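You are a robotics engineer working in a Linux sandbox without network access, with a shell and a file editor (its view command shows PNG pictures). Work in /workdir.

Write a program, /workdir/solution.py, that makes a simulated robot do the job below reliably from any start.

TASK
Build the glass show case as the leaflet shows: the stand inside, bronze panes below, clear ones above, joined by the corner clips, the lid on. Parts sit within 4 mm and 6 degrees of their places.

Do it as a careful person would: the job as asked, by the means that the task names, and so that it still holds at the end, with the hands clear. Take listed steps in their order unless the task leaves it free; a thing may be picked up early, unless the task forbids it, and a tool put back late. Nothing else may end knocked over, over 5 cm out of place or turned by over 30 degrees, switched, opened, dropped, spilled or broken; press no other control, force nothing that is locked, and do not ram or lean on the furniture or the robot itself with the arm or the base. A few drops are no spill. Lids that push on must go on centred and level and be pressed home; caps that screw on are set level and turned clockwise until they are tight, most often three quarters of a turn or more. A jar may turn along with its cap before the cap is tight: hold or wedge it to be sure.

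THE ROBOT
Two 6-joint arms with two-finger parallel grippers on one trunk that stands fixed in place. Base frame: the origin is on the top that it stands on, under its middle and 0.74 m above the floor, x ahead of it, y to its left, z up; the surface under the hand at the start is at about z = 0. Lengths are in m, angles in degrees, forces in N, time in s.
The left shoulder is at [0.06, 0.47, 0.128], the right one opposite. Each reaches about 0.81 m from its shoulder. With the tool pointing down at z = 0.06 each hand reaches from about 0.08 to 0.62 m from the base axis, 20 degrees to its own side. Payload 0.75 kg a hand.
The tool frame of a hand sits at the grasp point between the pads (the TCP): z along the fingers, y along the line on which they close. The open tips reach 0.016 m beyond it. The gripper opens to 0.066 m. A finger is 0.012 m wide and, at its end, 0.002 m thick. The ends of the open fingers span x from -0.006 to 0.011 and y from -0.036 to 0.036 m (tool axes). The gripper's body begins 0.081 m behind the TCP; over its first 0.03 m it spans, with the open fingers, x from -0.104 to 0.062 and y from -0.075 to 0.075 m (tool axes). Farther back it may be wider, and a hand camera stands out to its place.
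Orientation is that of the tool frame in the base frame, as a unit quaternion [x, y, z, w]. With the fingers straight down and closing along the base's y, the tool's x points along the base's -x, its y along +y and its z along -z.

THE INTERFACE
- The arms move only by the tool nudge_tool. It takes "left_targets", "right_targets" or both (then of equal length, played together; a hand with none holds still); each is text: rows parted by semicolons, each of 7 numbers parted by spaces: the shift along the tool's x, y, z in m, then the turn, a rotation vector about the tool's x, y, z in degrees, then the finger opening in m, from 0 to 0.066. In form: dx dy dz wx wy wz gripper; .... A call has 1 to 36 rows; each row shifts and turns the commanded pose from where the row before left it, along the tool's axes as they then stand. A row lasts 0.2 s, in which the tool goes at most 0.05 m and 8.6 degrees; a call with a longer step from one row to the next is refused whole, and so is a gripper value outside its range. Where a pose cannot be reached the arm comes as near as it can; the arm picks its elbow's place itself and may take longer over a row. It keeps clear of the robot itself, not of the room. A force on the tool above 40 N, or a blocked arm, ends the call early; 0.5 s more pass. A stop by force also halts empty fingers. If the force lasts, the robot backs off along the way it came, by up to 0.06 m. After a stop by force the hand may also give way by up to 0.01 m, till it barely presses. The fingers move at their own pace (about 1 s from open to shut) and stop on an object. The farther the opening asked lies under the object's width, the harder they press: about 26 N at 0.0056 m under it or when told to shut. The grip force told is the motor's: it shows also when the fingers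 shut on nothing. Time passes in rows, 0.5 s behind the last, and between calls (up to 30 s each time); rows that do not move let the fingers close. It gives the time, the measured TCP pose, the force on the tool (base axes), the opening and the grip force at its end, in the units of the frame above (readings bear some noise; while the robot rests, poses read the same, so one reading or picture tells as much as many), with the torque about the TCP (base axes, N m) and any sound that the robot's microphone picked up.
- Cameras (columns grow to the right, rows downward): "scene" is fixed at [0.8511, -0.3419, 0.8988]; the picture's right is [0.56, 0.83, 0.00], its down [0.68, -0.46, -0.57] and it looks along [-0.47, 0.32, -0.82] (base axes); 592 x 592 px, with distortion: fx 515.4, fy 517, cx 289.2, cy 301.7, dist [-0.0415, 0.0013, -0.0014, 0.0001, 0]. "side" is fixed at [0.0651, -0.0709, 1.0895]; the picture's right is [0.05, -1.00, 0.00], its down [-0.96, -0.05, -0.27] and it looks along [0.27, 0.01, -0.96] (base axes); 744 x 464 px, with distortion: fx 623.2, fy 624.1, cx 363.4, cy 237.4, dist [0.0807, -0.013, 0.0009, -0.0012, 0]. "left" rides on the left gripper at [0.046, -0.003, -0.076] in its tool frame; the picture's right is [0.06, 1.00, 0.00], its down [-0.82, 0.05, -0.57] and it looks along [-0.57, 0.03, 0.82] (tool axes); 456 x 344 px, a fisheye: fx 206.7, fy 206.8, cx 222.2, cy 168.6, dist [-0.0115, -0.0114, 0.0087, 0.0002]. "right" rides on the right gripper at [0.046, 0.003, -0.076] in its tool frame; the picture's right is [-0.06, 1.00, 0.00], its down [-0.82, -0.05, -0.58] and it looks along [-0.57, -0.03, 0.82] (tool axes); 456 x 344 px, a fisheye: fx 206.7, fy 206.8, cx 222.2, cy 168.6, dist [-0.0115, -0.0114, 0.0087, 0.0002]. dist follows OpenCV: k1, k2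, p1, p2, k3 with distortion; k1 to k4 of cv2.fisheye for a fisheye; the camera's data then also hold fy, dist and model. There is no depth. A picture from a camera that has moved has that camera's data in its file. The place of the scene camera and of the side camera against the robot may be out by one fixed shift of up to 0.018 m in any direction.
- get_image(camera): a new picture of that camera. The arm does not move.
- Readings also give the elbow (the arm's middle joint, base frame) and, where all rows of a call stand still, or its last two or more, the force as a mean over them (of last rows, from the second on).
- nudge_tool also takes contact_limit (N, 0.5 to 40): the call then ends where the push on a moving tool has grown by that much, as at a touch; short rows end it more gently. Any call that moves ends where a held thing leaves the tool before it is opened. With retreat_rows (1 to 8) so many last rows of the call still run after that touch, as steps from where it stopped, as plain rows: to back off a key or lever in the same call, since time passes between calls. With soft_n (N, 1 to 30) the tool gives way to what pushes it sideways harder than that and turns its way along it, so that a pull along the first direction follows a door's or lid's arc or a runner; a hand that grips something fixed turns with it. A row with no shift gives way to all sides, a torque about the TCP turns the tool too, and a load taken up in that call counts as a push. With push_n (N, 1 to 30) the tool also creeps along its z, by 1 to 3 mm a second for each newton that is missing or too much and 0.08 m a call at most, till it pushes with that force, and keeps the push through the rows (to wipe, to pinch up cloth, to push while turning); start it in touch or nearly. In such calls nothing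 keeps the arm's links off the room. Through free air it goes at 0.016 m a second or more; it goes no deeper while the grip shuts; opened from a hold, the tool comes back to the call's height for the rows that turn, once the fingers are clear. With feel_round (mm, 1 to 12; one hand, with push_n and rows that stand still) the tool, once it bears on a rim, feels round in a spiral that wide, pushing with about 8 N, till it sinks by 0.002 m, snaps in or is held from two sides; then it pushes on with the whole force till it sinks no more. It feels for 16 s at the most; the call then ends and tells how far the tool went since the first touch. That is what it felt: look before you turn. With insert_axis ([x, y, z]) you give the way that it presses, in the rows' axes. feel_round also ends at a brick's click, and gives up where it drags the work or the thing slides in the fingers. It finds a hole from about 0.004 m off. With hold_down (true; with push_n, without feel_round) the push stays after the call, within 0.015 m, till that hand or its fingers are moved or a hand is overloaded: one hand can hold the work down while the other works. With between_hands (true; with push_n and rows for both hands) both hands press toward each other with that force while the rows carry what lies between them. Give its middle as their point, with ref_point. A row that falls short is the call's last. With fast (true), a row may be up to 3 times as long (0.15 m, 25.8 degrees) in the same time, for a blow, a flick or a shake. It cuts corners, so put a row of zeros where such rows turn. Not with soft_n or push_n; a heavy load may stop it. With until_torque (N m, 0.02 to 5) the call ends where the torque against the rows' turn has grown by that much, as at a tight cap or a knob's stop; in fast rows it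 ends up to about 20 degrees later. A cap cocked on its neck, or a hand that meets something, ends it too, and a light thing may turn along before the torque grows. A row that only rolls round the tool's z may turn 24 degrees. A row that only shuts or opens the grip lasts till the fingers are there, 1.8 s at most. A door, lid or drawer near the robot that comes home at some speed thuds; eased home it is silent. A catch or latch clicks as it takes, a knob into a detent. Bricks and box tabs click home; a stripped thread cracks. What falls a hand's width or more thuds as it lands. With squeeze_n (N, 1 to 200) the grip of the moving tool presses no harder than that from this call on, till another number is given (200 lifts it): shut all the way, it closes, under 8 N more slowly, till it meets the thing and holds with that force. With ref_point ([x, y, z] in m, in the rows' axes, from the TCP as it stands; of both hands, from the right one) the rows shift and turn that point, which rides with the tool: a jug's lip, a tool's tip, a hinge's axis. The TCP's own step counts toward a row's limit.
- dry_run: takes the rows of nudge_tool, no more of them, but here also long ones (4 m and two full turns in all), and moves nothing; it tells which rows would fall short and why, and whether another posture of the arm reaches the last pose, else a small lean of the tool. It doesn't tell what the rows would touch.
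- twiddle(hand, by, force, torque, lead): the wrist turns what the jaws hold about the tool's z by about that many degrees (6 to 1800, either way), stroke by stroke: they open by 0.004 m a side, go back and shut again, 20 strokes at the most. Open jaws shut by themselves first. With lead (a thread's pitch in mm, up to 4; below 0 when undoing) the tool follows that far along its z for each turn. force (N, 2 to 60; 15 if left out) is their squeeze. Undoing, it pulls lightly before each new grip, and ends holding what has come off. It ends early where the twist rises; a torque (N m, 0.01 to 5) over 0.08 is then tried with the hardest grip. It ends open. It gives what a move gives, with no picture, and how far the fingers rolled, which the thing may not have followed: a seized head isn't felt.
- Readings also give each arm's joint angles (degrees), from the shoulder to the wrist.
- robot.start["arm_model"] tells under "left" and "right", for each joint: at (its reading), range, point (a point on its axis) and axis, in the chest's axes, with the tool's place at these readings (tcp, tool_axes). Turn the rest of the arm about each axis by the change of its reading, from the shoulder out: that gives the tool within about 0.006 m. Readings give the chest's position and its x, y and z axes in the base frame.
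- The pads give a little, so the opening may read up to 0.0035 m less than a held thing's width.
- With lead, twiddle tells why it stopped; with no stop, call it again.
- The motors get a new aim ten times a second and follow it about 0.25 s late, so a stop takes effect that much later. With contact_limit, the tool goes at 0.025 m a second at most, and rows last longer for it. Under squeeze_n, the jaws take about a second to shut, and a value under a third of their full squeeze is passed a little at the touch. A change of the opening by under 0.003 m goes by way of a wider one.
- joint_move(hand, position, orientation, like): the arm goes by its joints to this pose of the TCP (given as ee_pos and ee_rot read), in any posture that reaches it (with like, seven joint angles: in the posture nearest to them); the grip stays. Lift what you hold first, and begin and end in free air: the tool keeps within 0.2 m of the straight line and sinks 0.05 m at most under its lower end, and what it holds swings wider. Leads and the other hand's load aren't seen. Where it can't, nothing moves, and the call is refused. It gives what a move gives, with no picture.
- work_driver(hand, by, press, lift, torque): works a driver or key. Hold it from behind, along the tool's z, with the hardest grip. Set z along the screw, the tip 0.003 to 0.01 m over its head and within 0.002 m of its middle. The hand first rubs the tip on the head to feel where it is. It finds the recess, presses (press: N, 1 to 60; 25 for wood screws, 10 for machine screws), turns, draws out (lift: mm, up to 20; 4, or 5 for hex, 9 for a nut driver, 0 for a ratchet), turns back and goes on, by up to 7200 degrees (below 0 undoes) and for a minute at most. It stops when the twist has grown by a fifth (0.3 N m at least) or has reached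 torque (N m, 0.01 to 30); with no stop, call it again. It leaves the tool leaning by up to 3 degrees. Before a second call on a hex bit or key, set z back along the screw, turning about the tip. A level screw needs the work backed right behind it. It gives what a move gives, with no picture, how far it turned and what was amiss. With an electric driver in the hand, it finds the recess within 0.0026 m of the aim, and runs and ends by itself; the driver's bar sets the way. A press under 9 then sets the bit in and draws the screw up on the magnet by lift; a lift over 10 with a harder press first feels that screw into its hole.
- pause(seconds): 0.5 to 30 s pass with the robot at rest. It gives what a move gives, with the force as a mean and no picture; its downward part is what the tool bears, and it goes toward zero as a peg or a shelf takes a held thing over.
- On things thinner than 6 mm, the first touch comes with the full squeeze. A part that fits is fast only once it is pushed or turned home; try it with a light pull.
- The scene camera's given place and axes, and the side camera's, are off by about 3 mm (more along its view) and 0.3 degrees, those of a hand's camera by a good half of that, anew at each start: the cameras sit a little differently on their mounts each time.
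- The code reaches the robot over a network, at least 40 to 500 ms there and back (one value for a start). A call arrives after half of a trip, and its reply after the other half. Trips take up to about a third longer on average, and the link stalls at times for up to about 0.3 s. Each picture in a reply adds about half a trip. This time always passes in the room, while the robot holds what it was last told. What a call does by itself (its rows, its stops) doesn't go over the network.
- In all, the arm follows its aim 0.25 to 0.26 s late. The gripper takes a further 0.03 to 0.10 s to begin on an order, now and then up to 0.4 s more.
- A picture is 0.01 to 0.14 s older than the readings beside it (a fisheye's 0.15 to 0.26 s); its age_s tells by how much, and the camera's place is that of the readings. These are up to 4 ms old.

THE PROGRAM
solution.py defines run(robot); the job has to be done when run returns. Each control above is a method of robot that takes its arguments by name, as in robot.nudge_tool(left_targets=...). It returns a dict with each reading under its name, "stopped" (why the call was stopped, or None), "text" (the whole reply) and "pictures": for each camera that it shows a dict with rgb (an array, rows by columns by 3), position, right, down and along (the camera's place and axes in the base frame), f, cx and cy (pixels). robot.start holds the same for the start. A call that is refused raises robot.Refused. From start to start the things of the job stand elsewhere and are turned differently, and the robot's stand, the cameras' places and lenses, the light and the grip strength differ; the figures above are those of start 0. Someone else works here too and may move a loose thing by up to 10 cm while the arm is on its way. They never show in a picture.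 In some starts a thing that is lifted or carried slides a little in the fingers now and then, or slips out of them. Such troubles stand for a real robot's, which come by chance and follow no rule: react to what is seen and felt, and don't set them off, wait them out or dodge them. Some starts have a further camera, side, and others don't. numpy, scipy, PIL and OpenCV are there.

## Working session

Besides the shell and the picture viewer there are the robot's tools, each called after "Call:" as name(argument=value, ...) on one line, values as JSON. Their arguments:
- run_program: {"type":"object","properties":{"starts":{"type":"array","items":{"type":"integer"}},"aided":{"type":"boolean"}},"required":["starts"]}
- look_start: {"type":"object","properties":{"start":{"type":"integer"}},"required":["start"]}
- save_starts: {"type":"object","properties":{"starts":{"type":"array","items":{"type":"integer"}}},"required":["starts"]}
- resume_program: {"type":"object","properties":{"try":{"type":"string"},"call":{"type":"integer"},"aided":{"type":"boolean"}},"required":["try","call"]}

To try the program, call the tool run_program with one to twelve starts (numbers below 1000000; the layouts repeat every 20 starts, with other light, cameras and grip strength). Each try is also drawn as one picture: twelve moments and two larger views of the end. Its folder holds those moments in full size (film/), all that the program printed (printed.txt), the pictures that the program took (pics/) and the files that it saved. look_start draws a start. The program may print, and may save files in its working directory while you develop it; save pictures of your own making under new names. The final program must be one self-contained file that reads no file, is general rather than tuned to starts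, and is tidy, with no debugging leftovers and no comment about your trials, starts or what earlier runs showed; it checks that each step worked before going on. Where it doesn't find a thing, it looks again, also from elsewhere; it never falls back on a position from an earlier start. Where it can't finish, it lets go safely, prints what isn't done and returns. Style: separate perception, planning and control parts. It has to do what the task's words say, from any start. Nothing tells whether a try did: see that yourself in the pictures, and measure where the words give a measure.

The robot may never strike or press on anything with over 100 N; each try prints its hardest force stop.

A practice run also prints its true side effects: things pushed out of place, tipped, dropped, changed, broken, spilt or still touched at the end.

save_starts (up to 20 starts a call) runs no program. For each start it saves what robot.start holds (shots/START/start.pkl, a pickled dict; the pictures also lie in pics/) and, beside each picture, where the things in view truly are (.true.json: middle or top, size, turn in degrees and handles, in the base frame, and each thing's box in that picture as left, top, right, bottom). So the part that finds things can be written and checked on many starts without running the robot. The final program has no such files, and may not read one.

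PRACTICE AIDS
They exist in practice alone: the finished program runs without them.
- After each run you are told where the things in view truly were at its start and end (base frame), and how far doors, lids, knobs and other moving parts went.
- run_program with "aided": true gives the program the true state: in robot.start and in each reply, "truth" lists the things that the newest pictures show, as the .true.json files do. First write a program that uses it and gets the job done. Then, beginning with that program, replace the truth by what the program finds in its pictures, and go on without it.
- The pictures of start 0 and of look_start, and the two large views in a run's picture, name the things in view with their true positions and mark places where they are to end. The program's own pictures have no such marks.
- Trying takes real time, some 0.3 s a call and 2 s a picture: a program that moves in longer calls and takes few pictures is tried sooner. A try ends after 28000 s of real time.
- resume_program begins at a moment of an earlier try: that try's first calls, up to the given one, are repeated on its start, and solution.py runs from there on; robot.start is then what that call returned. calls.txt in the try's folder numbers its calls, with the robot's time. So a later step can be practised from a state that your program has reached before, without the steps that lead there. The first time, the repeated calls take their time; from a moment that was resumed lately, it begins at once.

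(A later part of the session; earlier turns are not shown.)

```bash
cd /workdir; mkdir -p v; python3 -c "
import numpy,scipy,cv2,PIL;print(numpy.__version__,scipy.__version__,cv2.__version__,PIL.__version__)
from PIL import Image
import os
for c in ['scene','side','left','right']:
    im=Image.open(f'shots/0/pics/000_{c}.png'); s=2 if c in('scene','side') else 3
    im.resize((im.width*s,im.height*s),Image.LANCZOS).save(f'v/s0_{c}.png')
"
python3 -c "
import json,os,pickle
for i in range(20):
    s=pickle.load(open(f'shots/{i}/start.pkl','rb'))
    th={}
    print('---',i,list(s['pictures']),s['left_ee_pos'],s['right_ee_pos'],s['pictures']['scene']['position'],s['pictures']['scene']['rgb'].shape, s['pictures']['left']['rgb'].shape, s['pictures']['side']['position'] if 'side' in s['pictures'] else '')
    for c in s['pictures']:
        for t in json.load(open(f'shots/{i}/pics/000_{c}.true.json'))['things']:
            th[(t['name'],tuple(t['centre']))]=t
    for k in sorted(th):
        t=th[k]; print('   ',t['name'],t['centre'],t['size'],t['yaw'],t['tilt'],t['foot_top_z'])
"; which gcc g++ cc; python3 -c "import mujoco" ; python3 -c "import torch"; python3 -c "import matplotlib"; python3 -c "import sklearn"
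```

```text
2.3.5 1.16.1 4.12.0 12.3.0
--- 0 ['scene', 'right', 'left', 'side'] [0.3474, 0.0693, 0.2327] [0.2872, -0.2074, 0.3002] [ 0.8511 -0.3419  0.8988] (592, 592, 3) (344, 456, 3) [ 0.0651 -0.0709  1.0895]
    bronze pane [0.31, 0.175, 0.07] [0.109, 0.005, 0.109] -90.0 0 [0.015, 0.124]
    bronze pane [0.352, 0.175, 0.07] [0.109, 0.005, 0.109] -90.0 0 [0.015, 0.124]
    bronze pane [0.394, 0.175, 0.07] [0.109, 0.005, 0.109] -90.0 0 [0.015, 0.124]
    bronze pane [0.436, 0.175, 0.07] [0.109, 0.005, 0.109] -90.0 0 [0.015, 0.124]
    case lid [0.364, -0.406, 0.037] [0.152, 0.152, 0.043] -104.0 0 [0.015, 0.058]
    case plinth [0.305, 0.0, 0.029] [0.164, 0.164, 0.028] -90.0 0 [0.015, 0.043]
    clear pane [0.31, -0.175, 0.07] [0.109, 0.005, 0.109] -90.0 0 [0.015, 0.124]
    clear pane [0.352, -0.175, 0.07] [0.109, 0.005, 0.109] -90.0 0 [0.015, 0.124]
    clear pane [0.394, -0.175, 0.07] [0.109, 0.005, 0.109] -90.0 0 [0.015, 0.124]
    clear pane [0.436, -0.175, 0.07] [0.109, 0.005, 0.109] -90.0 0 [0.015, 0.124]
    corner clip [0.307, 0.288, 0.031] [0.029, 0.029, 0.031] 73.0 0 [0.015, 0.046]
    corner clip [0.347, 0.368, 0.031] [0.029, 0.029, 0.031] 16.0 0 [0.015, 0.046]
    corner clip [0.389, 0.308, 0.031] [0.029, 0.029, 0.031] -12.0 0 [0.015, 0.046]
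    corner clip [0.425, 0.382, 0.031] [0.029, 0.029, 0.031] 103.0 0 [0.015, 0.046]
    display stand [0.546, 0.351, 0.019] [0.044, 0.044, 0.068] 83.0 83 [-0.016, 0.054]
    show case job board [0.335, 0.0, 0.016] [0.84, 0.33, 0.031] -90.0 0 [0.0, 0.031]
--- 1 ['scene', 'right', 'left', 'side'] [0.2905, 0.0036, 0.2329] [0.3456, -0.236, 0.2352] [0.9047 0.3999 0.7789] (592, 592, 3) (344, 456, 3) [-0.6772  0.8321  0.6594]
    bronze pane [0.26, 0.125, 0.07] [0.109, 0.005, 0.109] -90.0 0 [0.015, 0.124]
    bronze pane [0.302, 0.125, 0.07] [0.109, 0.005, 0.109] -90.0 0 [0.015, 0.124]
    bronze pane [0.344, 0.125, 0.07] [0.109, 0.005, 0.109] -90.0 0 [0.015, 0.124]
    bronze pane [0.386, 0.125, 0.07] [0.109, 0.005, 0.109] -90.0 0 [0.015, 0.124]
    case lid [0.307, -0.423, 0.037] [0.152, 0.152, 0.043] -4.0 0 [0.015, 0.058]
    case plinth [0.255, -0.05, 0.029] [0.164, 0.164, 0.028] -90.0 0 [0.015, 0.043]
    clear pane [0.26, -0.225, 0.07] [0.109, 0.005, 0.109] -90.0 0 [0.015, 0.124]
    clear pane [0.302, -0.225, 0.07] [0.109, 0.005, 0.109] -90.0 0 [0.015, 0.124]
    clear pane [0.344, -0.225, 0.07] [0.109, 0.005, 0.109] -90.0 0 [0.015, 0.124]
    clear pane [0.386, -0.225, 0.07] [0.109, 0.005, 0.109] -90.0 0 [0.015, 0.124]
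    corner clip [0.182, 0.337, 0.031] [0.029, 0.029, 0.031] 101.0 0 [0.015, 0.046]
    corner clip [0.229, 0.251, 0.031] [0.029, 0.029, 0.031] -44.0 0 [0.015, 0.046]
    corner clip [0.335, 0.245, 0.031] [0.029, 0.029, 0.031] 180.0 0 [0.015, 0.046]
    corner clip [0.339, 0.406, 0.014] [0.029, 0.029, 0.031] 151.0 90 [0.0, 0.029]
    display stand [0.382, 0.41, 0.019] [0.044, 0.044, 0.068] -172.0 83 [-0.016, 0.054]
    show case job board [0.285, -0.05, 0.016] [0.84, 0.33, 0.031] -90.0 0 [0.0, 0.031]
--- 2 ['scene', 'right', 'left', 'side'] [0.3353, 0.1152, 0.2336] [0.2983, -0.1916, 0.2763] [ 0.8873 -0.3978  0.8549] (592, 592, 3) (344, 456, 3) [-0.1284  0.0393  1.4445]
    bronze pane [0.31, 0.175, 0.07] [0.109, 0.005, 0.109] -90.0 0 [0.015, 0.124]
    bronze pane [0.352, 0.175, 0.07] [0.109, 0.005, 0.109] -90.0 0 [0.015, 0.124]
    bronze pane [0.394, 0.175, 0.07] [0.109, 0.005, 0.109] -90.0 0 [0.015, 0.124]
    bronze pane [0.436, 0.175, 0.07] [0.109, 0.005, 0.109] -90.0 0 [0.015, 0.124]
    case lid [0.325, -0.379, 0.037] [0.152, 0.152, 0.043] 57.0 0 [0.015, 0.058]
    case plinth [0.305, 0.0, 0.029] [0.164, 0.164, 0.028] -90.0 0 [0.015, 0.043]
    clear pane [0.31, -0.175, 0.07] [0.109, 0.005, 0.109] -90.0 0 [0.015, 0.124]
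    clear pane [0.352, -0.175, 0.07] [0.109, 0.005, 0.109] -90.0 0 [0.015, 0.124]
    clear pane [0.394, -0.175, 0.07] [0.109, 0.005, 0.109] -90.0 0 [0.015, 0.124]
    clear pane [0.436, -0.175, 0.07] [0.109, 0.005, 0.109] -90.0 0 [0.015, 0.124]
    corner clip [0.29, 0.303, 0.031] [0.029, 0.029, 0.031] 177.0 0 [0.015, 0.046]
    corner clip [0.309, 0.406, 0.031] [0.029, 0.029, 0.031] 150.0 0 [0.015, 0.046]
    corner clip [0.393, 0.444, 0.008] [0.029, 0.029, 0.031] 158.0 90 [-0.012, 0.029]
    corner clip [0.403, 0.357, 0.031] [0.029, 0.029, 0.031] -133.0 0 [0.015, 0.046]
    display stand [0.499, 0.326, 0.049] [0.044, 0.044, 0.068] -139.0 0 [0.015, 0.083]
    show case job board [0.335, 0.0, 0.016] [0.84, 0.33, 0.031] -90.0 0 [0.0, 0.031]
--- 3 ['scene', 'right', 'left', 'side'] [0.3516, 0.0488, 0.2327] [0.3327, -0.2529, 0.2355] [-0.127  -0.5398  0.9654] (592, 592, 3) (344, 456, 3) [ 0.3556 -0.0354  1.1478]
    bronze pane [0.26, 0.125, 0.07] [0.109, 0.005, 0.109] -90.0 0 [0.015, 0.124]
    bronze pane [0.302, 0.125, 0.07] [0.109, 0.005, 0.109] -90.0 0 [0.015, 0.124]
    bronze pane [0.344, 0.125, 0.07] [0.109, 0.005, 0.109] -90.0 0 [0.015, 0.124]
    bronze pane [0.386, 0.125, 0.07] [0.109, 0.005, 0.109] -90.0 0 [0.015, 0.124]
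    case lid [0.288, -0.396, 0.037] [0.152, 0.152, 0.043] -175.0 0 [0.015, 0.058]
    case plinth [0.255, -0.05, 0.029] [0.164, 0.164, 0.028] -90.0 0 [0.015, 0.043]
    clear pane [0.26, -0.225, 0.07] [0.109, 0.005, 0.109] -90.0 0 [0.015, 0.124]
    clear pane [0.302, -0.225, 0.07] [0.109, 0.005, 0.109] -90.0 0 [0.015, 0.124]
    clear pane [0.344, -0.225, 0.07] [0.109, 0.005, 0.109] -90.0 0 [0.015, 0.124]
    clear pane [0.386, -0.225, 0.07] [0.109, 0.005, 0.109] -90.0 0 [0.015, 0.124]
    corner clip [0.169, 0.299, 0.031] [0.029, 0.029, 0.031] -132.0 0 [0.015, 0.046]
    corner clip [0.233, 0.305, 0.031] [0.029, 0.029, 0.031] 56.0 0 [0.015, 0.046]
    corner clip [0.312, 0.304, 0.031] [0.029, 0.029, 0.031] 68.0 0 [0.015, 0.046]
    corner clip [0.335, 0.245, 0.031] [0.029, 0.029, 0.031] -180.0 0 [0.015, 0.046]
    display stand [0.418, 0.312, 0.049] [0.044, 0.044, 0.068] 71.0 0 [0.015, 0.083]
    show case job board [0.285, -0.05, 0.016] [0.84, 0.33, 0.031] -90.0 0 [0.0, 0.031]
--- 4 ['scene', 'right', 'left', 'side'] [0.2894, 0.0267, 0.2606] [0.3296, -0.2582, 0.2357] [0.8417 0.8753 0.8768] (592, 592, 3) (344, 456, 3) [-0.1706  0.0115  1.45  ]
    bronze pane [0.26, 0.125, 0.07] [0.109, 0.005, 0.109] -90.0 0 [0.015, 0.124]
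    bronze pane [0.302, 0.125, 0.07] [0.109, 0.005, 0.109] -90.0 0 [0.015, 0.124]
    bronze pane [0.344, 0.125, 0.07] [0.109, 0.005, 0.109] -90.0 0 [0.015, 0.124]
    bronze pane [0.386, 0.125, 0.07] [0.109, 0.005, 0.109] -90.0 0 [0.015, 0.124]
    case lid [0.29, -0.473, 0.036] [0.152, 0.152, 0.043] -127.0 9 [-0.001, 0.073]
    case plinth [0.255, -0.05, 0.029] [0.164, 0.164, 0.028] -90.0 0 [0.015, 0.043]
    clear pane [0.26, -0.225, 0.07] [0.109, 0.005, 0.109] -90.0 0 [0.015, 0.124]
    clear pane [0.302, -0.225, 0.07] [0.109, 0.005, 0.109] -90.0 0 [0.015, 0.124]
    clear pane [0.344, -0.225, 0.07] [0.109, 0.005, 0.109] -90.0 0 [0.015, 0.124]
    clear pane [0.386, -0.225, 0.07] [0.109, 0.005, 0.109] -90.0 0 [0.015, 0.124]
    corner clip [0.229, 0.248, 0.031] [0.029, 0.029, 0.031] -92.0 0 [0.015, 0.046]
    corner clip [0.318, 0.399, 0.016] [0.029, 0.029, 0.031] -166.0 0 [0.0, 0.031]
    corner clip [0.336, 0.339, 0.031] [0.029, 0.029, 0.031] 29.0 0 [0.015, 0.046]
    corner clip [0.34, 0.235, 0.031] [0.029, 0.029, 0.031] -44.0 0 [0.015, 0.046]
    display stand [0.443, 0.265, 0.049] [0.044, 0.044, 0.068] 168.0 0 [0.015, 0.083]
    show case job board [0.285, -0.05, 0.016] [0.84, 0.33, 0.031] -90.0 0 [0.0, 0.031]
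--- 5 ['scene', 'right', 'left', 'side'] [0.3482, 0.0661, 0.2325] [0.3656, -0.3523, 0.2812] [ 0.922  -0.4444  0.8293] (592, 592, 3) (344, 456, 3) [-0.2289  0.6105  1.2142]
    bronze pane [0.31, 0.125, 0.07] [0.109, 0.005, 0.109] -90.0 0 [0.015, 0.124]
    bronze pane [0.352, 0.125, 0.07] [0.109, 0.005, 0.109] -90.0 0 [0.015, 0.124]
    bronze pane [0.394, 0.125, 0.07] [0.109, 0.005, 0.109] -90.0 0 [0.015, 0.124]
    bronze pane [0.436, 0.125, 0.07] [0.109, 0.005, 0.109] -90.0 0 [0.015, 0.124]
    case lid [0.327, -0.413, 0.037] [0.152, 0.152, 0.043] 145.0 0 [0.015, 0.058]
    case plinth [0.305, -0.05, 0.029] [0.164, 0.164, 0.028] -90.0 0 [0.015, 0.043]
    clear pane [0.31, -0.225, 0.07] [0.109, 0.005, 0.109] -90.0 0 [0.015, 0.124]
    clear pane [0.352, -0.225, 0.07] [0.109, 0.005, 0.109] -90.0 0 [0.015, 0.124]
    clear pane [0.394, -0.225, 0.07] [0.109, 0.005, 0.109] -90.0 0 [0.015, 0.124]
    clear pane [0.436, -0.225, 0.07] [0.109, 0.005, 0.109] -90.0 0 [0.015, 0.124]
    corner clip [0.223, 0.229, 0.031] [0.029, 0.029, 0.031] -81.0 0 [0.015, 0.046]
    corner clip [0.242, 0.296, 0.031] [0.029, 0.029, 0.031] -111.0 0 [0.015, 0.046]
    corner clip [0.329, 0.372, 0.031] [0.029, 0.029, 0.031] -167.0 0 [0.015, 0.046]
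    corner clip [0.376, 0.266, 0.031] [0.029, 0.029, 0.031] 75.0 0 [0.015, 0.046]
    display stand [0.463, 0.333, 0.049] [0.044, 0.044, 0.068] 15.0 0 [0.015, 0.083]
    show case job board [0.335, -0.05, 0.016] [0.84, 0.33, 0.031] -90.0 0 [0.0, 0.031]
--- 6 ['scene', 'right', 'left', 'side'] [0.3341, 0.1194, 0.2345] [0.3492, -0.2306, 0.235] [0.6946 0.522  0.9219] (592, 592, 3) (344, 456, 3) [ 0.0245 -0.0656  1.1454]
    bronze pane [0.31, 0.175, 0.07] [0.109, 0.005, 0.109] -90.0 0 [0.015, 0.124]
    bronze pane [0.352, 0.175, 0.07] [0.109, 0.005, 0.109] -90.0 0 [0.015, 0.124]
    bronze pane [0.394, 0.175, 0.07] [0.109, 0.005, 0.109] -90.0 0 [0.015, 0.124]
    bronze pane [0.436, 0.175, 0.07] [0.109, 0.005, 0.109] -90.0 0 [0.015, 0.124]
    case lid [0.335, -0.414, 0.037] [0.152, 0.152, 0.043] -177.0 0 [0.015, 0.058]
    case plinth [0.305, 0.0, 0.029] [0.164, 0.164, 0.028] -90.0 0 [0.015, 0.043]
    clear pane [0.31, -0.175, 0.07] [0.109, 0.005, 0.109] -90.0 0 [0.015, 0.124]
    clear pane [0.352, -0.175, 0.07] [0.109, 0.005, 0.109] -90.0 0 [0.015, 0.124]
    clear pane [0.394, -0.175, 0.07] [0.109, 0.005, 0.109] -90.0 0 [0.015, 0.124]
    clear pane [0.436, -0.175, 0.07] [0.109, 0.005, 0.109] -90.0 0 [0.015, 0.124]
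    corner clip [0.263, 0.402, 0.031] [0.029, 0.029, 0.031] -24.0 0 [0.015, 0.046]
    corner clip [0.267, 0.343, 0.031] [0.029, 0.029, 0.031] -167.0 0 [0.015, 0.046]
    corner clip [0.333, 0.419, 0.031] [0.029, 0.029, 0.031] -50.0 0 [0.015, 0.046]
    corner clip [0.334, 0.331, 0.031] [0.029, 0.029, 0.031] -52.0 0 [0.015, 0.046]
    display stand [0.43, 0.455, 0.019] [0.044, 0.044, 0.068] 178.0 83 [-0.01, 0.048]
    show case job board [0.335, 0.0, 0.016] [0.84, 0.33, 0.031] -90.0 0 [0.0, 0.031]
--- 7 ['scene', 'right', 'left', 'side'] [0.2901, 0.0103, 0.2329] [0.4196, -0.3867, 0.2356] [-0.2252 -0.5685  0.8493] (592, 592, 3) (344, 456, 3) [0.2878 0.2413 1.0532]
    bronze pane [0.26, 0.125, 0.07] [0.109, 0.005, 0.109] -90.0 0 [0.015, 0.124]
    bronze pane [0.302, 0.125, 0.07] [0.109, 0.005, 0.109] -90.0 0 [0.015, 0.124]
    bronze pane [0.344, 0.125, 0.07] [0.109, 0.005, 0.109] -90.0 0 [0.015, 0.124]
    bronze pane [0.386, 0.125, 0.07] [0.109, 0.005, 0.109] -90.0 0 [0.015, 0.124]
    case lid [0.313, -0.44, 0.037] [0.152, 0.152, 0.043] 106.0 0 [0.015, 0.058]
    case plinth [0.255, -0.05, 0.029] [0.164, 0.164, 0.028] -90.0 0 [0.015, 0.043]
    clear pane [0.26, -0.225, 0.07] [0.109, 0.005, 0.109] -90.0 0 [0.015, 0.124]
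    clear pane [0.302, -0.225, 0.07] [0.109, 0.005, 0.109] -90.0 0 [0.015, 0.124]
    clear pane [0.344, -0.225, 0.07] [0.109, 0.005, 0.109] -90.0 0 [0.015, 0.124]
    clear pane [0.386, -0.225, 0.07] [0.109, 0.005, 0.109] -90.0 0 [0.015, 0.124]
    corner clip [0.213, 0.172, 0.031] [0.029, 0.029, 0.031] 0.0 0 [0.015, 0.046]
    corner clip [0.248, 0.304, 0.031] [0.029, 0.029, 0.031] 15.0 0 [0.015, 0.046]
    corner clip [0.335, 0.245, 0.031] [0.029, 0.029, 0.031] -180.0 0 [0.015, 0.046]
    corner clip [0.348, 0.287, 0.031] [0.029, 0.029, 0.031] 3.0 0 [0.015, 0.046]
    display stand [0.432, 0.163, 0.049] [0.044, 0.044, 0.068] -61.0 0 [0.015, 0.083]
    show case leaflet [0.568, -0.354, 0.133] [0.42, 0.193, 0.265] -90.0 0 [0.0, 0.265]
--- 8 ['scene', 'right', 'left', 'side'] [0.3513, 0.0495, 0.2332] [0.2914, -0.3009, 0.3013] [ 0.8121 -0.5111  0.8749] (592, 592, 3) (344, 456, 3) [-0.1562 -0.2678  1.4617]
    bronze pane [0.26, 0.125, 0.07] [0.109, 0.005, 0.109] -90.0 0 [0.015, 0.124]
    bronze pane [0.302, 0.125, 0.07] [0.109, 0.005, 0.109] -90.0 0 [0.015, 0.124]
    bronze pane [0.344, 0.125, 0.07] [0.109, 0.005, 0.109] -90.0 0 [0.015, 0.124]
    bronze pane [0.386, 0.125, 0.07] [0.109, 0.005, 0.109] -90.0 0 [0.015, 0.124]
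    case lid [0.342, -0.467, 0.037] [0.152, 0.152, 0.043] -144.0 0 [0.015, 0.058]
    case plinth [0.255, -0.05, 0.029] [0.164, 0.164, 0.028] -90.0 0 [0.015, 0.043]
    clear pane [0.26, -0.225, 0.07] [0.109, 0.005, 0.109] -90.0 0 [0.015, 0.124]
    clear pane [0.302, -0.225, 0.07] [0.109, 0.005, 0.109] -90.0 0 [0.015, 0.124]
    clear pane [0.344, -0.225, 0.07] [0.109, 0.005, 0.109] -90.0 0 [0.015, 0.124]
    clear pane [0.386, -0.225, 0.07] [0.109, 0.005, 0.109] -90.0 0 [0.015, 0.124]
    corner clip [0.223, 0.323, 0.031] [0.029, 0.029, 0.031] 51.0 0 [0.015, 0.046]
    corner clip [0.266, 0.254, 0.031] [0.029, 0.029, 0.031] 100.0 0 [0.015, 0.046]
    corner clip [0.294, 0.412, 0.008] [0.029, 0.029, 0.031] -169.0 90 [-0.012, 0.029]
    corner clip [0.345, 0.29, 0.031] [0.029, 0.029, 0.031] -28.0 0 [0.015, 0.046]
    display stand [0.445, 0.239, 0.049] [0.044, 0.044, 0.068] -21.0 0 [0.015, 0.083]
    show case job board [0.285, -0.05, 0.016] [0.84, 0.33, 0.031] -90.0 0 [0.0, 0.031]
--- 9 ['scene', 'right', 'left', 'side'] [0.2891, 0.0239, 0.2327] [0.3424, -0.3857, 0.3201] [0.7576 0.5142 0.7439] (592, 592, 3) (344, 456, 3) [ 0.0024 -0.3138  1.0997]
    bronze pane [0.26, 0.125, 0.07] [0.109, 0.005, 0.109] -90.0 0 [0.015, 0.124]
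    bronze pane [0.302, 0.125, 0.07] [0.109, 0.005, 0.109] -90.0 0 [0.015, 0.124]
    bronze pane [0.344, 0.125, 0.07] [0.109, 0.005, 0.109] -90.0 0 [0.015, 0.124]
    bronze pane [0.386, 0.125, 0.07] [0.109, 0.005, 0.109] -90.0 0 [0.015, 0.124]
    case lid [0.298, -0.485, 0.034] [0.152, 0.152, 0.043] 1.0 10 [-0.001, 0.069]
    case plinth [0.255, -0.05, 0.029] [0.164, 0.164, 0.028] -90.0 0 [0.015, 0.043]
    clear pane [0.26, -0.225, 0.07] [0.109, 0.005, 0.109] -90.0 0 [0.015, 0.124]
    clear pane [0.302, -0.225, 0.07] [0.109, 0.005, 0.109] -90.0 0 [0.015, 0.124]
    clear pane [0.344, -0.225, 0.07] [0.109, 0.005, 0.109] -90.0 0 [0.015, 0.124]
    clear pane [0.386, -0.225, 0.07] [0.109, 0.005, 0.109] -90.0 0 [0.015, 0.124]
    corner clip [0.196, 0.269, 0.031] [0.029, 0.029, 0.031] 113.0 0 [0.015, 0.046]
    corner clip [0.242, 0.396, 0.016] [0.029, 0.029, 0.031] 174.0 0 [0.0, 0.031]
    corner clip [0.303, 0.39, 0.016] [0.029, 0.029, 0.031] -145.0 0 [0.0, 0.031]
< truncated lines 169-173 >
...] -90.0 0 [0.015, 0.124]
    bronze pane [0.302, 0.125, 0.07] [0.109, 0.005, 0.109] -90.0 0 [0.015, 0.124]
    bronze pane [0.344, 0.125, 0.07] [0.109, 0.005, 0.109] -90.0 0 [0.015, 0.124]
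    bronze pane [0.386, 0.125, 0.07] [0.109, 0.005, 0.109] -90.0 0 [0.015, 0.124]
    case lid [0.31, -0.426, 0.037] [0.152, 0.152, 0.043] 129.0 0 [0.015, 0.058]
    case plinth [0.255, -0.05, 0.029] [0.164, 0.164, 0.028] -90.0 0 [0.015, 0.043]
    clear pane [0.26, -0.225, 0.07] [0.109, 0.005, 0.109] -90.0 0 [0.015, 0.124]
    clear pane [0.302, -0.225, 0.07] [0.109, 0.005, 0.109] -90.0 0 [0.015, 0.124]
    clear pane [0.344, -0.225, 0.07] [0.109, 0.005, 0.109] -90.0 0 [0.015, 0.124]
    clear pane [0.386, -0.225, 0.07] [0.109, 0.005, 0.109] -90.0 0 [0.015, 0.124]
    corner clip [0.206, 0.407, 0.014] [0.029, 0.029, 0.031] 24.0 90 [0.0, 0.029]
    corner clip [0.243, 0.293, 0.031] [0.029, 0.029, 0.031] 100.0 0 [0.015, 0.046]
    corner clip [0.324, 0.269, 0.031] [0.029, 0.029, 0.031] 102.0 0 [0.015, 0.046]
    corner clip [0.375, 0.403, 0.016] [0.029, 0.029, 0.031] 120.0 0 [0.0, 0.031]
    display stand [0.404, 0.319, 0.049] [0.044, 0.044, 0.068] 61.0 0 [0.015, 0.083]
    show case job board [0.285, -0.05, 0.016] [0.84, 0.33, 0.031] -90.0 0 [0.0, 0.031]
--- 11 ['scene', 'right', 'left', 'side'] [0.3519, 0.0462, 0.2328] [0.4067, -0.3396, 0.2353] [0.8749 0.3495 0.7211] (592, 592, 3) (344, 456, 3) [-0.21    0.5262  0.7309]
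    bronze pane [0.26, 0.125, 0.07] [0.109, 0.005, 0.109] -90.0 0 [0.015, 0.124]
    bronze pane [0.302, 0.125, 0.07] [0.109, 0.005, 0.109] -90.0 0 [0.015, 0.124]
    bronze pane [0.344, 0.125, 0.07] [0.109, 0.005, 0.109] -90.0 0 [0.015, 0.124]
    bronze pane [0.386, 0.125, 0.07] [0.109, 0.005, 0.109] -90.0 0 [0.015, 0.124]
    case lid [0.313, -0.445, 0.037] [0.152, 0.152, 0.043] 103.0 0 [0.015, 0.058]
    case plinth [0.255, -0.05, 0.029] [0.164, 0.164, 0.028] -90.0 0 [0.015, 0.043]
    clear pane [0.26, -0.225, 0.07] [0.109, 0.005, 0.109] -90.0 0 [0.015, 0.124]
    clear pane [0.302, -0.225, 0.07] [0.109, 0.005, 0.109] -90.0 0 [0.015, 0.124]
    clear pane [0.344, -0.225, 0.07] [0.109, 0.005, 0.109] -90.0 0 [0.015, 0.124]
    clear pane [0.386, -0.225, 0.07] [0.109, 0.005, 0.109] -90.0 0 [0.015, 0.124]
    corner clip [0.195, 0.307, 0.031] [0.029, 0.029, 0.031] 129.0 0 [0.015, 0.046]
    corner clip [0.206, 0.191, 0.031] [0.029, 0.029, 0.031] -12.0 0 [0.015, 0.046]
    corner clip [0.297, 0.304, 0.031] [0.029, 0.029, 0.031] 93.0 0 [0.015, 0.046]
    corner clip [0.317, 0.228, 0.031] [0.029, 0.029, 0.031] -113.0 0 [0.015, 0.046]
    display stand [0.443, 0.247, 0.049] [0.044, 0.044, 0.068] -142.0 0 [0.015, 0.083]
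    show case leaflet [0.56, -0.38, 0.133] [0.42, 0.193, 0.265] -90.0 0 [0.0, 0.265]
--- 12 ['scene', 'right', 'left', 'side'] [0.2854, 0.0533, 0.2819] [0.3096, -0.1723, 0.2816] [0.3198 0.7828 0.6907] (592, 592, 3) (344, 456, 3) [-0.1718 -0.515   0.879 ]
    bronze pane [0.31, 0.175, 0.07] [0.109, 0.005, 0.109] -90.0 0 [0.015, 0.124]
    bronze pane [0.352, 0.175, 0.07] [0.109, 0.005, 0.109] -90.0 0 [0.015, 0.124]
    bronze pane [0.394, 0.175, 0.07] [0.109, 0.005, 0.109] -90.0 0 [0.015, 0.124]
    bronze pane [0.436, 0.175, 0.07] [0.109, 0.005, 0.109] -90.0 0 [0.015, 0.124]
    case lid [0.382, -0.412, 0.037] [0.152, 0.152, 0.043] 113.0 0 [0.015, 0.058]
    case plinth [0.305, 0.0, 0.029] [0.164, 0.164, 0.028] -90.0 0 [0.015, 0.043]
    clear pane [0.31, -0.175, 0.07] [0.109, 0.005, 0.109] -90.0 0 [0.015, 0.124]
    clear pane [0.352, -0.175, 0.07] [0.109, 0.005, 0.109] -90.0 0 [0.015, 0.124]
    clear pane [0.394, -0.175, 0.07] [0.109, 0.005, 0.109] -90.0 0 [0.015, 0.124]
    clear pane [0.436, -0.175, 0.07] [0.109, 0.005, 0.109] -90.0 0 [0.015, 0.124]
    corner clip [0.291, 0.3, 0.031] [0.029, 0.029, 0.031] 137.0 0 [0.015, 0.046]
    corner clip [0.315, 0.399, 0.031] [0.029, 0.029, 0.031] 103.0 0 [0.015, 0.046]
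    corner clip [0.364, 0.414, 0.031] [0.029, 0.029, 0.031] 15.0 0 [0.015, 0.046]
    corner clip [0.385, 0.295, 0.031] [0.029, 0.029, 0.031] -180.0 0 [0.015, 0.046]
    display stand [0.535, 0.374, 0.034] [0.044, 0.044, 0.068] -126.0 0 [0.0, 0.068]
    show case job board [0.335, 0.0, 0.016] [0.84, 0.33, 0.031] -90.0 0 [0.0, 0.031]
--- 13 ['scene', 'right', 'left', 'side'] [0.3956, 0.6114, 0.2209] [0.2745, -0.2239, 0.3148] [-0.5344  0.8452  1.0727] (592, 592, 3) (344, 456, 3) [-0.2058  0.1339  1.5344]
    bronze pane [0.26, 0.125, 0.07] [0.109, 0.005, 0.109] -90.0 0 [0.015, 0.124]
    bronze pane [0.302, 0.125, 0.07] [0.109, 0.005, 0.109] -90.0 0 [0.015, 0.124]
    bronze pane [0.344, 0.125, 0.07] [0.109, 0.005, 0.109] -90.0 0 [0.015, 0.124]
    bronze pane [0.386, 0.125, 0.07] [0.109, 0.005, 0.109] -90.0 0 [0.015, 0.124]
    case lid [0.299, -0.396, 0.037] [0.152, 0.152, 0.043] -170.0 0 [0.015, 0.058]
    case plinth [0.255, -0.05, 0.029] [0.164, 0.164, 0.028] -90.0 0 [0.015, 0.043]
    clear pane [0.26, -0.225, 0.07] [0.109, 0.005, 0.109] -90.0 0 [0.015, 0.124]
    clear pane [0.302, -0.225, 0.07] [0.109, 0.005, 0.109] -90.0 0 [0.015, 0.124]
    clear pane [0.344, -0.225, 0.07] [0.109, 0.005, 0.109] -90.0 0 [0.015, 0.124]
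    clear pane [0.386, -0.225, 0.07] [0.109, 0.005, 0.109] -90.0 0 [0.015, 0.124]
    corner clip [0.197, 0.36, 0.031] [0.029, 0.029, 0.031] -75.0 0 [0.015, 0.046]
    corner clip [0.226, 0.309, 0.031] [0.029, 0.029, 0.031] -135.0 0 [0.015, 0.046]
    corner clip [0.288, 0.402, 0.016] [0.029, 0.029, 0.031] -77.0 0 [0.0, 0.031]
    corner clip [0.356, 0.343, 0.031] [0.029, 0.029, 0.031] -90.0 0 [0.015, 0.046]
    display stand [0.387, 0.245, 0.049] [0.044, 0.044, 0.068] -174.0 0 [0.015, 0.083]
    show case job board [0.285, -0.05, 0.016] [0.84, 0.33, 0.031] -90.0 0 [0.0, 0.031]
--- 14 ['scene', 'right', 'left', 'side'] [0.3472, 0.073, 0.233] [0.2868, -0.2082, 0.2895] [-0.0464 -0.5653  0.9711] (592, 592, 3) (344, 456, 3) [0.413  0.0961 1.5093]
    bronze pane [0.31, 0.125, 0.07] [0.109, 0.005, 0.109] -90.0 0 [0.015, 0.124]
    bronze pane [0.352, 0.125, 0.07] [0.109, 0.005, 0.109] -90.0 0 [0.015, 0.124]
    bronze pane [0.394, 0.125, 0.07] [0.109, 0.005, 0.109] -90.0 0 [0.015, 0.124]
    bronze pane [0.436, 0.125, 0.07] [0.109, 0.005, 0.109] -90.0 0 [0.015, 0.124]
    case lid [0.347, -0.443, 0.037] [0.152, 0.152, 0.043] 176.0 0 [0.015, 0.058]
    case plinth [0.305, -0.05, 0.029] [0.164, 0.164, 0.028] -90.0 0 [0.015, 0.043]
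    clear pane [0.31, -0.225, 0.07] [0.109, 0.005, 0.109] -90.0 0 [0.015, 0.124]
    clear pane [0.352, -0.225, 0.07] [0.109, 0.005, 0.109] -90.0 0 [0.015, 0.124]
    clear pane [0.394, -0.225, 0.07] [0.109, 0.005, 0.109] -90.0 0 [0.015, 0.124]
    clear pane [0.436, -0.225, 0.07] [0.109, 0.005, 0.109] -90.0 0 [0.015, 0.124]
    corner clip [0.293, 0.271, 0.031] [0.029, 0.029, 0.031] -34.0 0 [0.015, 0.046]
    corner clip [0.355, 0.322, 0.031] [0.029, 0.029, 0.031] 176.0 0 [0.015, 0.046]
    corner clip [0.396, 0.372, 0.031] [0.029, 0.029, 0.031] -137.0 0 [0.015, 0.046]
    corner clip [0.408, 0.243, 0.031] [0.029, 0.029, 0.031] 157.0 0 [0.015, 0.046]
    display stand [0.465, 0.348, 0.049] [0.044, 0.044, 0.068] -154.0 0 [0.015, 0.083]
    show case job board [0.335, -0.05, 0.016] [0.84, 0.33, 0.031] -90.0 0 [0.0, 0.031]
--- 15 ['scene', 'right', 'left', 'side'] [0.2899, 0.0156, 0.2334] [0.3281, -0.26, 0.2356] [0.5527 0.6795 0.6764] (592, 592, 3) (344, 456, 3) [-0.5654  0.7046  0.8515]
    bronze pane [0.26, 0.125, 0.07] [0.109, 0.005, 0.109] -90.0 0 [0.015, 0.124]
    bronze pane [0.302, 0.125, 0.07] [0.109, 0.005, 0.109] -90.0 0 [0.015, 0.124]
    bronze pane [0.344, 0.125, 0.07] [0.109, 0.005, 0.109] -90.0 0 [0.015, 0.124]
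    bronze pane [0.386, 0.125, 0.07] [0.109, 0.005, 0.109] -90.0 0 [0.015, 0.124]
    case lid [0.318, -0.461, 0.037] [0.152, 0.152, 0.043] 8.0 0 [0.015, 0.058]
    case plinth [0.255, -0.05, 0.029] [0.164, 0.164, 0.028] -90.0 0 [0.015, 0.043]
    clear pane [0.26, -0.225, 0.07] [0.109, 0.005, 0.109] -90.0 0 [0.015, 0.124]
    clear pane [0.302, -0.225, 0.07] [0.109, 0.005, 0.109] -90.0 0 [0.015, 0.124]
    clear pane [0.344, -0.225, 0.07] [0.109, 0.005, 0.109] -90.0 0 [0.015, 0.124]
    clear pane [0.386, -0.225, 0.07] [0.109, 0.005, 0.109] -90.0 0 [0.015, 0.124]
    corner clip [0.206, 0.347, 0.031] [0.029, 0.029, 0.031] 112.0 0 [0.015, 0.046]
    corner clip [0.266, 0.269, 0.031] [0.029, 0.029, 0.031] 36.0 0 [0.015, 0.046]
    corner clip [0.346, 0.234, 0.031] [0.029, 0.029, 0.031] 17.0 0 [0.015, 0.046]
    corner clip [0.362, 0.295, 0.031] [0.029, 0.029, 0.031] 13.0 0 [0.015, 0.046]
    display stand [0.449, 0.269, 0.049] [0.044, 0.044, 0.068] -121.0 0 [0.015, 0.083]
    show case job board [0.285, -0.05, 0.016] [0.84, 0.33, 0.031] -90.0 0 [0.0, 0.031]
--- 16 ['scene', 'right', 'left', 'side'] [0.2896, 0.0022, 0.2327] [0.3209, -0.2683, 0.2661] [-0.3017 -0.6412  1.2695] (592, 592, 3) (344, 456, 3) [0.3562 0.2837 1.0872]
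    bronze pane [0.26, 0.125, 0.07] [0.109, 0.005, 0.109] -90.0 0 [0.015, 0.124]
    bronze pane [0.302, 0.125, 0.07] [0.109, 0.005, 0.109] -90.0 0 [0.015, 0.124]
    bronze pane [0.344, 0.125, 0.07] [0.109, 0.005, 0.109] -90.0 0 [0.015, 0.124]
    bronze pane [0.386, 0.125, 0.07] [0.109, 0.005, 0.109] -90.0 0 [0.015, 0.124]
    case lid [0.367, -0.446, 0.037] [0.152, 0.152, 0.043] -91.0 0 [0.015, 0.058]
    case plinth [0.255, -0.05, 0.029] [0.164, 0.164, 0.028] -90.0 0 [0.015, 0.043]
    clear pane [0.26, -0.225, 0.07] [0.109, 0.005, 0.109] -90.0 0 [0.015, 0.124]
    clear pane [0.302, -0.225, 0.07] [0.109, 0.005, 0.109] -90.0 0 [0.015, 0.124]
    clear pane [0.344, -0.225, 0.07] [0.109, 0.005, 0.109] -90.0 0 [0.015, 0.124]
    clear pane [0.386, -0.225, 0.07] [0.109, 0.005, 0.109] -90.0 0 [0.015, 0.124]
    corner clip [0.221, 0.228, 0.031] [0.029, 0.029, 0.031] 106.0 0 [0.015, 0.046]
    corner clip [0.232, 0.335, 0.031] [0.029, 0.029, 0.031] 116.0 0 [0.015, 0.046]
    corner clip [0.327, 0.349, 0.031] [0.029, 0.029, 0.031] 77.0 0 [0.015, 0.046]
    corner clip [0.365, 0.225, 0.031] [0.029, 0.029, 0.031] 116.0 0 [0.015, 0.046]
    display stand [0.436, 0.296, 0.049] [0.044, 0.044, 0.068] -22.0 0 [0.015, 0.083]
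    show case job board [0.285, -0.05, 0.016] [0.84, 0.33, 0.031] -90.0 0 [0.0, 0.031]
--- 17 ['scene', 'right', 'left', 'side'] [0.3964, 0.4709, 0.2976] [0.3427, -0.299, 0.3025] [0.8572 0.4767 0.7923] (592, 592, 3) (344, 456, 3) [-0.1833 -0.1694  1.4933]
    bronze pane [0.26, 0.125, 0.07] [0.109, 0.005, 0.109] -90.0 0 [0.015, 0.124]
    bronze pane [0.302, 0.125, 0.07] [0.109, 0.005, 0.109] -90.0 0 [0.015, 0.124]
    bronze pane [0.344, 0.125, 0.07] [0.109, 0.005, 0.109] -90.0 0 [0.015, 0.124]
    bronze pane [0.386, 0.125, 0.07] [0.109, 0.005, 0.109] -90.0 0 [0.015, 0.124]
    case lid [0.342, -0.484, 0.035] [0.152, 0.152, 0.043] -116.0 8 [-0.001, 0.07]
    case plinth [0.255, -0.05, 0.029] [0.164, 0.164, 0.028] -90.0 0 [0.015, 0.043]
    clear pane [0.26, -0.225, 0.07] [0.109, 0.005, 0.109] -90.0 0 [0.015, 0.124]
    clear pane [0.302, -0.225, 0.07] [0.109, 0.005, 0.109] -90.0 0 [0.015, 0.124]
    clear pane [0.344, -0.225, 0.07] [0.109, 0.005, 0.109] -90.0 0 [0.015, 0.124]
    clear pane [0.386, -0.225, 0.07] [0.109, 0.005, 0.109] -90.0 0 [0.015, 0.124]
    corner clip [0.273, 0.356, 0.031] [0.029, 0.029, 0.031] -56.0 0 [0.015, 0.046]
    corner clip [0.277, 0.243, 0.031] [0.029, 0.029, 0.031] -134.0 0 [0.015, 0.046]
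    corner clip [0.335, 0.245, 0.031] [0.029, 0.029, 0.031] 180.0 0 [0.015, 0.046]
    corner clip [0.36, 0.402, 0.016] [0.029, 0.029, 0.031] 51.0 0 [0.0, 0.031]
    display stand [0.428, 0.26, 0.049] [0.044, 0.044, 0.068] -84.0 0 [0.015, 0.083]
    show case leaflet [0.56, -0.38, 0.133] [0.42, 0.193, 0.265] -90.0 0 [0.0, 0.265]
--- 18 ['scene', 'right', 'left', 'side'] [0.2898, 0.0151, 0.2323] [0.2766, -0.2215, 0.3305] [ 0.8467 -0.3222  0.9   ] (592, 592, 3) (344, 456, 3) [-0.157  -0.3448  1.3958]
    bronze pane [0.26, 0.125, 0.07] [0.109, 0.005, 0.109] -90.0 0 [0.015, 0.124]
    bronze pane [0.302, 0.125, 0.07] [0.109, 0.005, 0.109] -90.0 0 [0.015, 0.124]
    bronze pane [0.344, 0.125, 0.07] [0.109, 0.005, 0.109] -90.0 0 [0.015, 0.124]
    bronze pane [0.386, 0.125, 0.07] [0.109, 0.005, 0.109] -90.0 0 [0.015, 0.124]
    case lid [0.357, -0.432, 0.037] [0.152, 0.152, 0.043] -9.0 0 [0.015, 0.058]
    case plinth [0.255, -0.05, 0.029] [0.164, 0.164, 0.028] -90.0 0 [0.015, 0.043]
    clear pane [0.26, -0.225, 0.07] [0.109, 0.005, 0.109] -90.0 0 [0.015, 0.124]
    clear pane [0.302, -0.225, 0.07] [0.109, 0.005, 0.109] -90.0 0 [0.015, 0.124]
    clear pane [0.344, -0.225, 0.07] [0.109, 0.005, 0.109] -90.0 0 [0.015, 0.124]
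    clear pane [0.386, -0.225, 0.07] [0.109, 0.005, 0.109] -90.0 0 [0.015, 0.124]
    corner clip [0.245, 0.24, 0.031] [0.029, 0.029, 0.031] -100.0 0 [0.015, 0.046]
    corner clip [0.291, 0.329, 0.031] [0.029, 0.029, 0.031] -70.0 0 [0.015, 0.046]
    corner clip [0.35, 0.272, 0.031] [0.029, 0.029, 0.031] -75.0 0 [0.015, 0.046]
    corner clip [0.356, 0.218, 0.031] [0.029, 0.029, 0.031] -65.0 0 [0.015, 0.046]
    display stand [0.488, 0.284, 0.034] [0.044, 0.044, 0.068] 33.0 0 [0.0, 0.068]
    show case job board [0.285, -0.05, 0.016] [0.84, 0.33, 0.031] -90.0 0 [0.0, 0.031]
--- 19 ['scene', 'right', 'left', 'side'] [0.351, 0.0509, 0.2323] [0.342, -0.2406, 0.2351] [-0.2841  0.4486  0.8242] (592, 592, 3) (344, 456, 3) [0.4797 0.181  1.1124]
    bronze pane [0.26, 0.125, 0.07] [0.109, 0.005, 0.109] -90.0 0 [0.015, 0.124]
    bronze pane [0.302, 0.125, 0.07] [0.109, 0.005, 0.109] -90.0 0 [0.015, 0.124]
    bronze pane [0.344, 0.125, 0.07] [0.109, 0.005, 0.109] -90.0 0 [0.015, 0.124]
    bronze pane [0.386, 0.125, 0.07] [0.109, 0.005, 0.109] -90.0 0 [0.015, 0.124]
    case lid [0.292, -0.464, 0.037] [0.152, 0.152, 0.043] 142.0 0 [0.015, 0.058]
    case plinth [0.255, -0.05, 0.029] [0.164, 0.164, 0.028] -90.0 0 [0.015, 0.043]
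    clear pane [0.26, -0.225, 0.07] [0.109, 0.005, 0.109] -90.0 0 [0.015, 0.124]
    clear pane [0.302, -0.225, 0.07] [0.109, 0.005, 0.109] -90.0 0 [0.015, 0.124]
    clear pane [0.344, -0.225, 0.07] [0.109, 0.005, 0.109] -90.0 0 [0.015, 0.124]
    clear pane [0.386, -0.225, 0.07] [0.109, 0.005, 0.109] -90.0 0 [0.015, 0.124]
    corner clip [0.214, 0.33, 0.031] [0.029, 0.029, 0.031] -32.0 0 [0.015, 0.046]
    corner clip [0.292, 0.225, 0.031] [0.029, 0.029, 0.031] -80.0 0 [0.015, 0.046]
    corner clip [0.314, 0.408, 0.016] [0.029, 0.029, 0.031] -70.0 0 [0.0, 0.031]
    corner clip [0.335, 0.245, 0.031] [0.029, 0.029, 0.031] -180.0 0 [0.015, 0.046]
    display stand [0.47, 0.348, 0.034] [0.044, 0.044, 0.068] -51.0 0 [0.0, 0.068]
    show case job board [0.285, -0.05, 0.016] [0.84, 0.33, 0.031] -90.0 0 [0.0, 0.031]which: no gcc in (/usr/local/sbin:/usr/local/bin:/usr/sbin:/usr/bin:/sbin:/bin)
which: no g++ in (/usr/local/sbin:/usr/local/bin:/usr/sbin:/usr/bin:/sbin:/bin)
which: no cc in (/usr/local/sbin:/usr/local/bin:/usr/sbin:/usr/bin:/sbin:/bin)
Traceback (most recent call last):
  File "<string>", line 1, in <module>
    import torch
ModuleNotFoundError: No module named 'torch'
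Traceback (most recent call last):
  File "<string>", line 1, in <module>
    import matplotlib
ModuleNotFoundError: No module named 'matplotlib'
Traceback (most recent call last):
  File "<string>", line 1, in <module>
    import sklearn
ModuleNotFoundError: No module named 'sklearn'
```

View /workdir/v/s0_side.png

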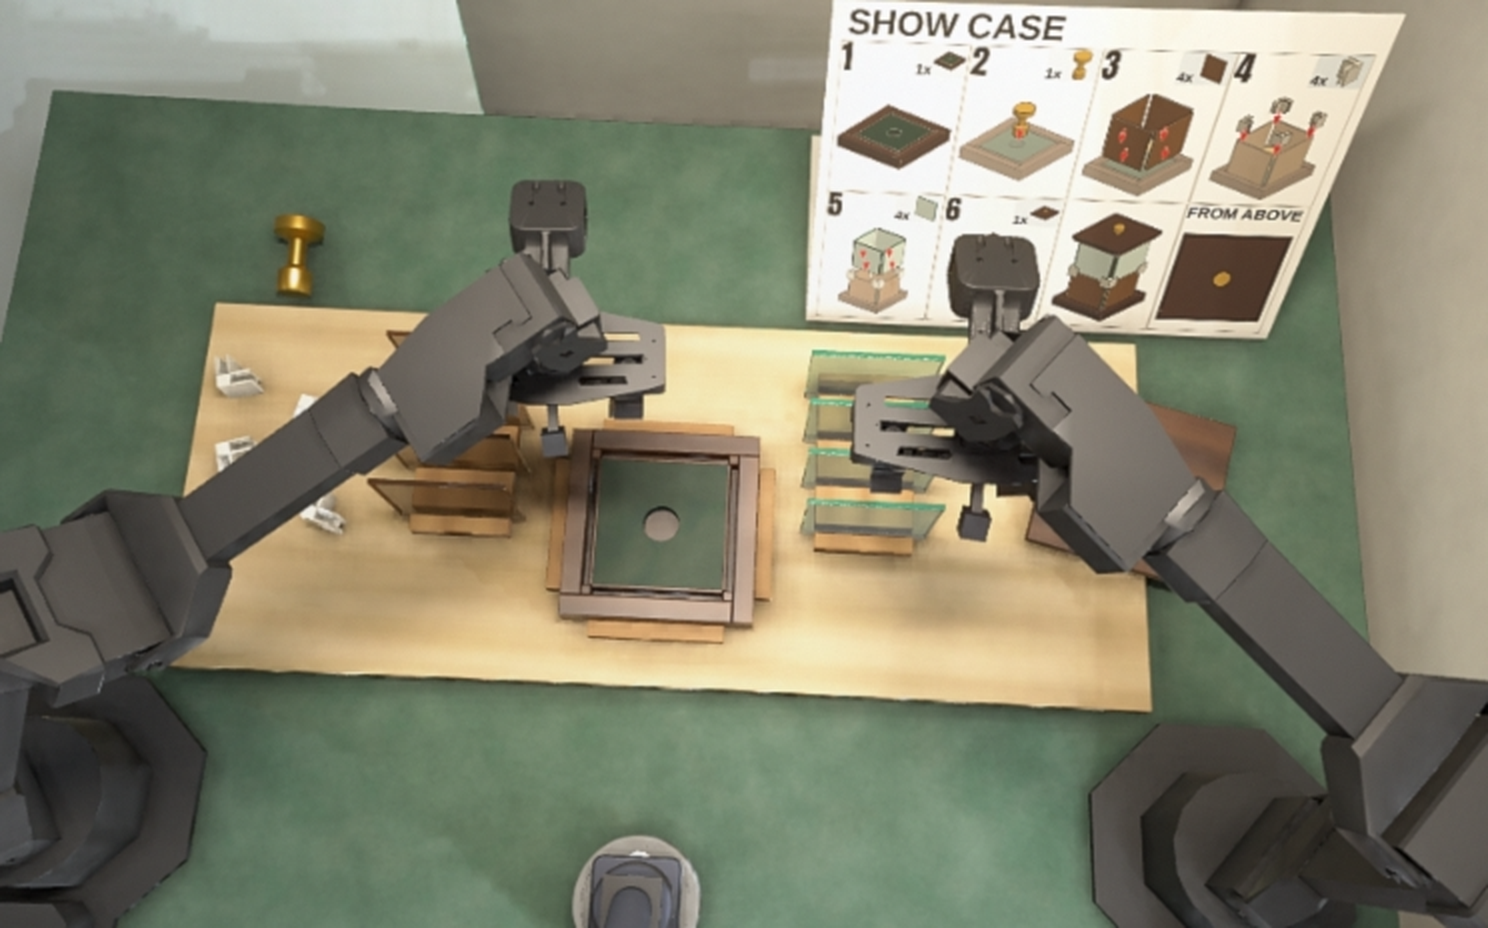

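View /workdir/v/s0_scene.png

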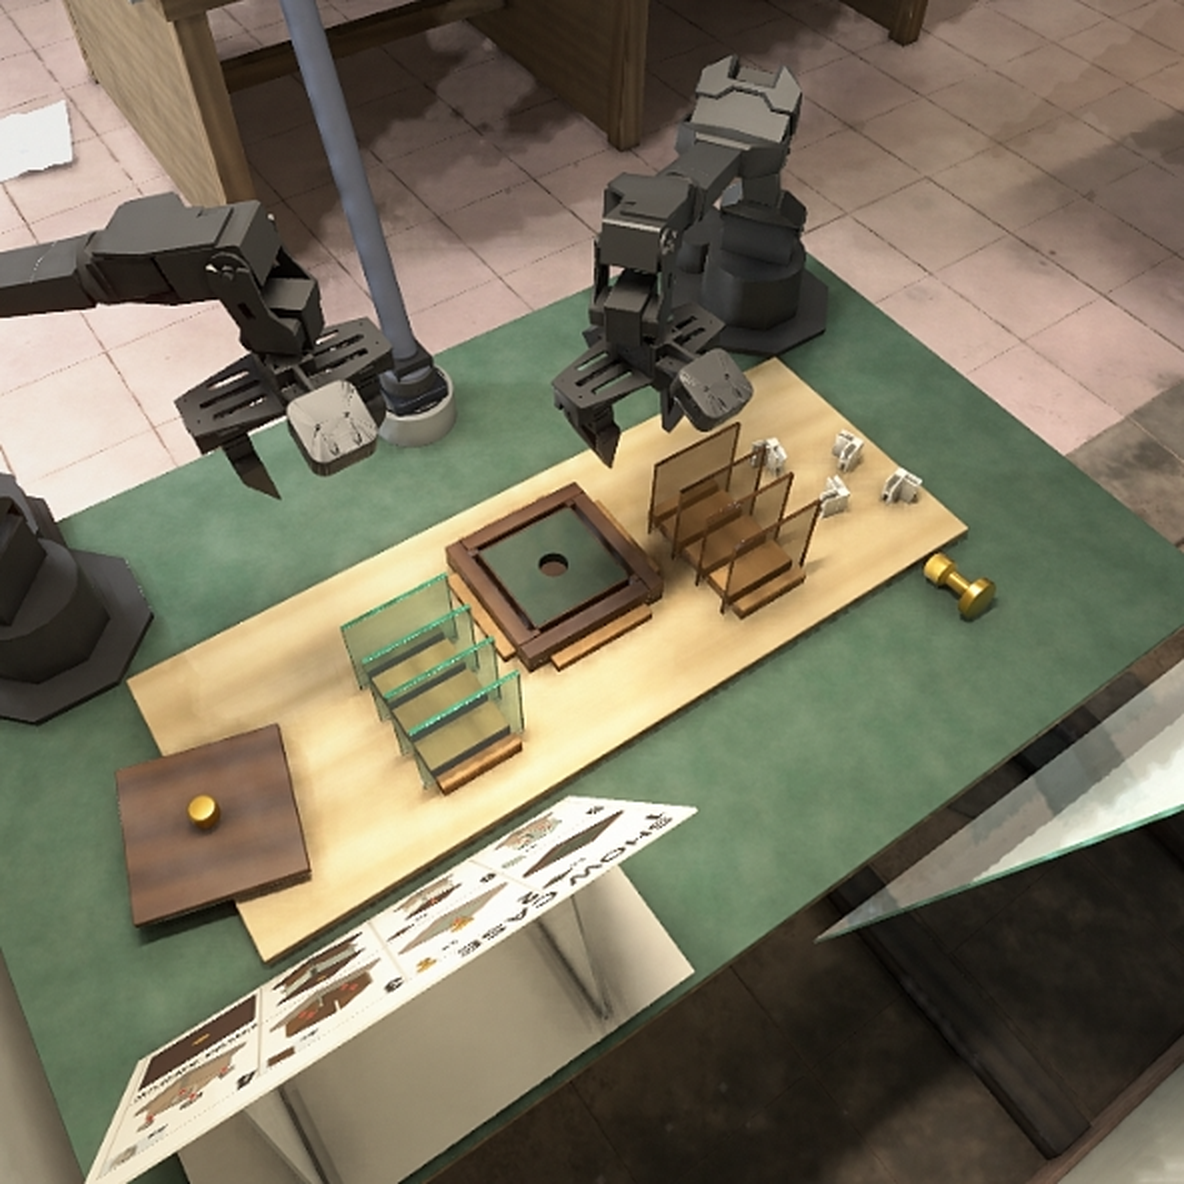

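```bash
cd /workdir; python3 -c "
from PIL import Image
W=Image.new('RGB',(5*400,4*400))
for i in range(20):
    im=Image.open(f'shots/{i}/pics/000_scene.png').resize((400,400),Image.LANCZOS)
    W.paste(im,((i%5)*400,(i//5)*400))
W.save('v/all_scene.png')
im=Image.open('shots/0/pics/000_side.png').crop((395,0,710,175)); im.resize((im.width*5,im.height*5),Image.LANCZOS).save('v/leaf.png')
"
```

```text
(no output)
```

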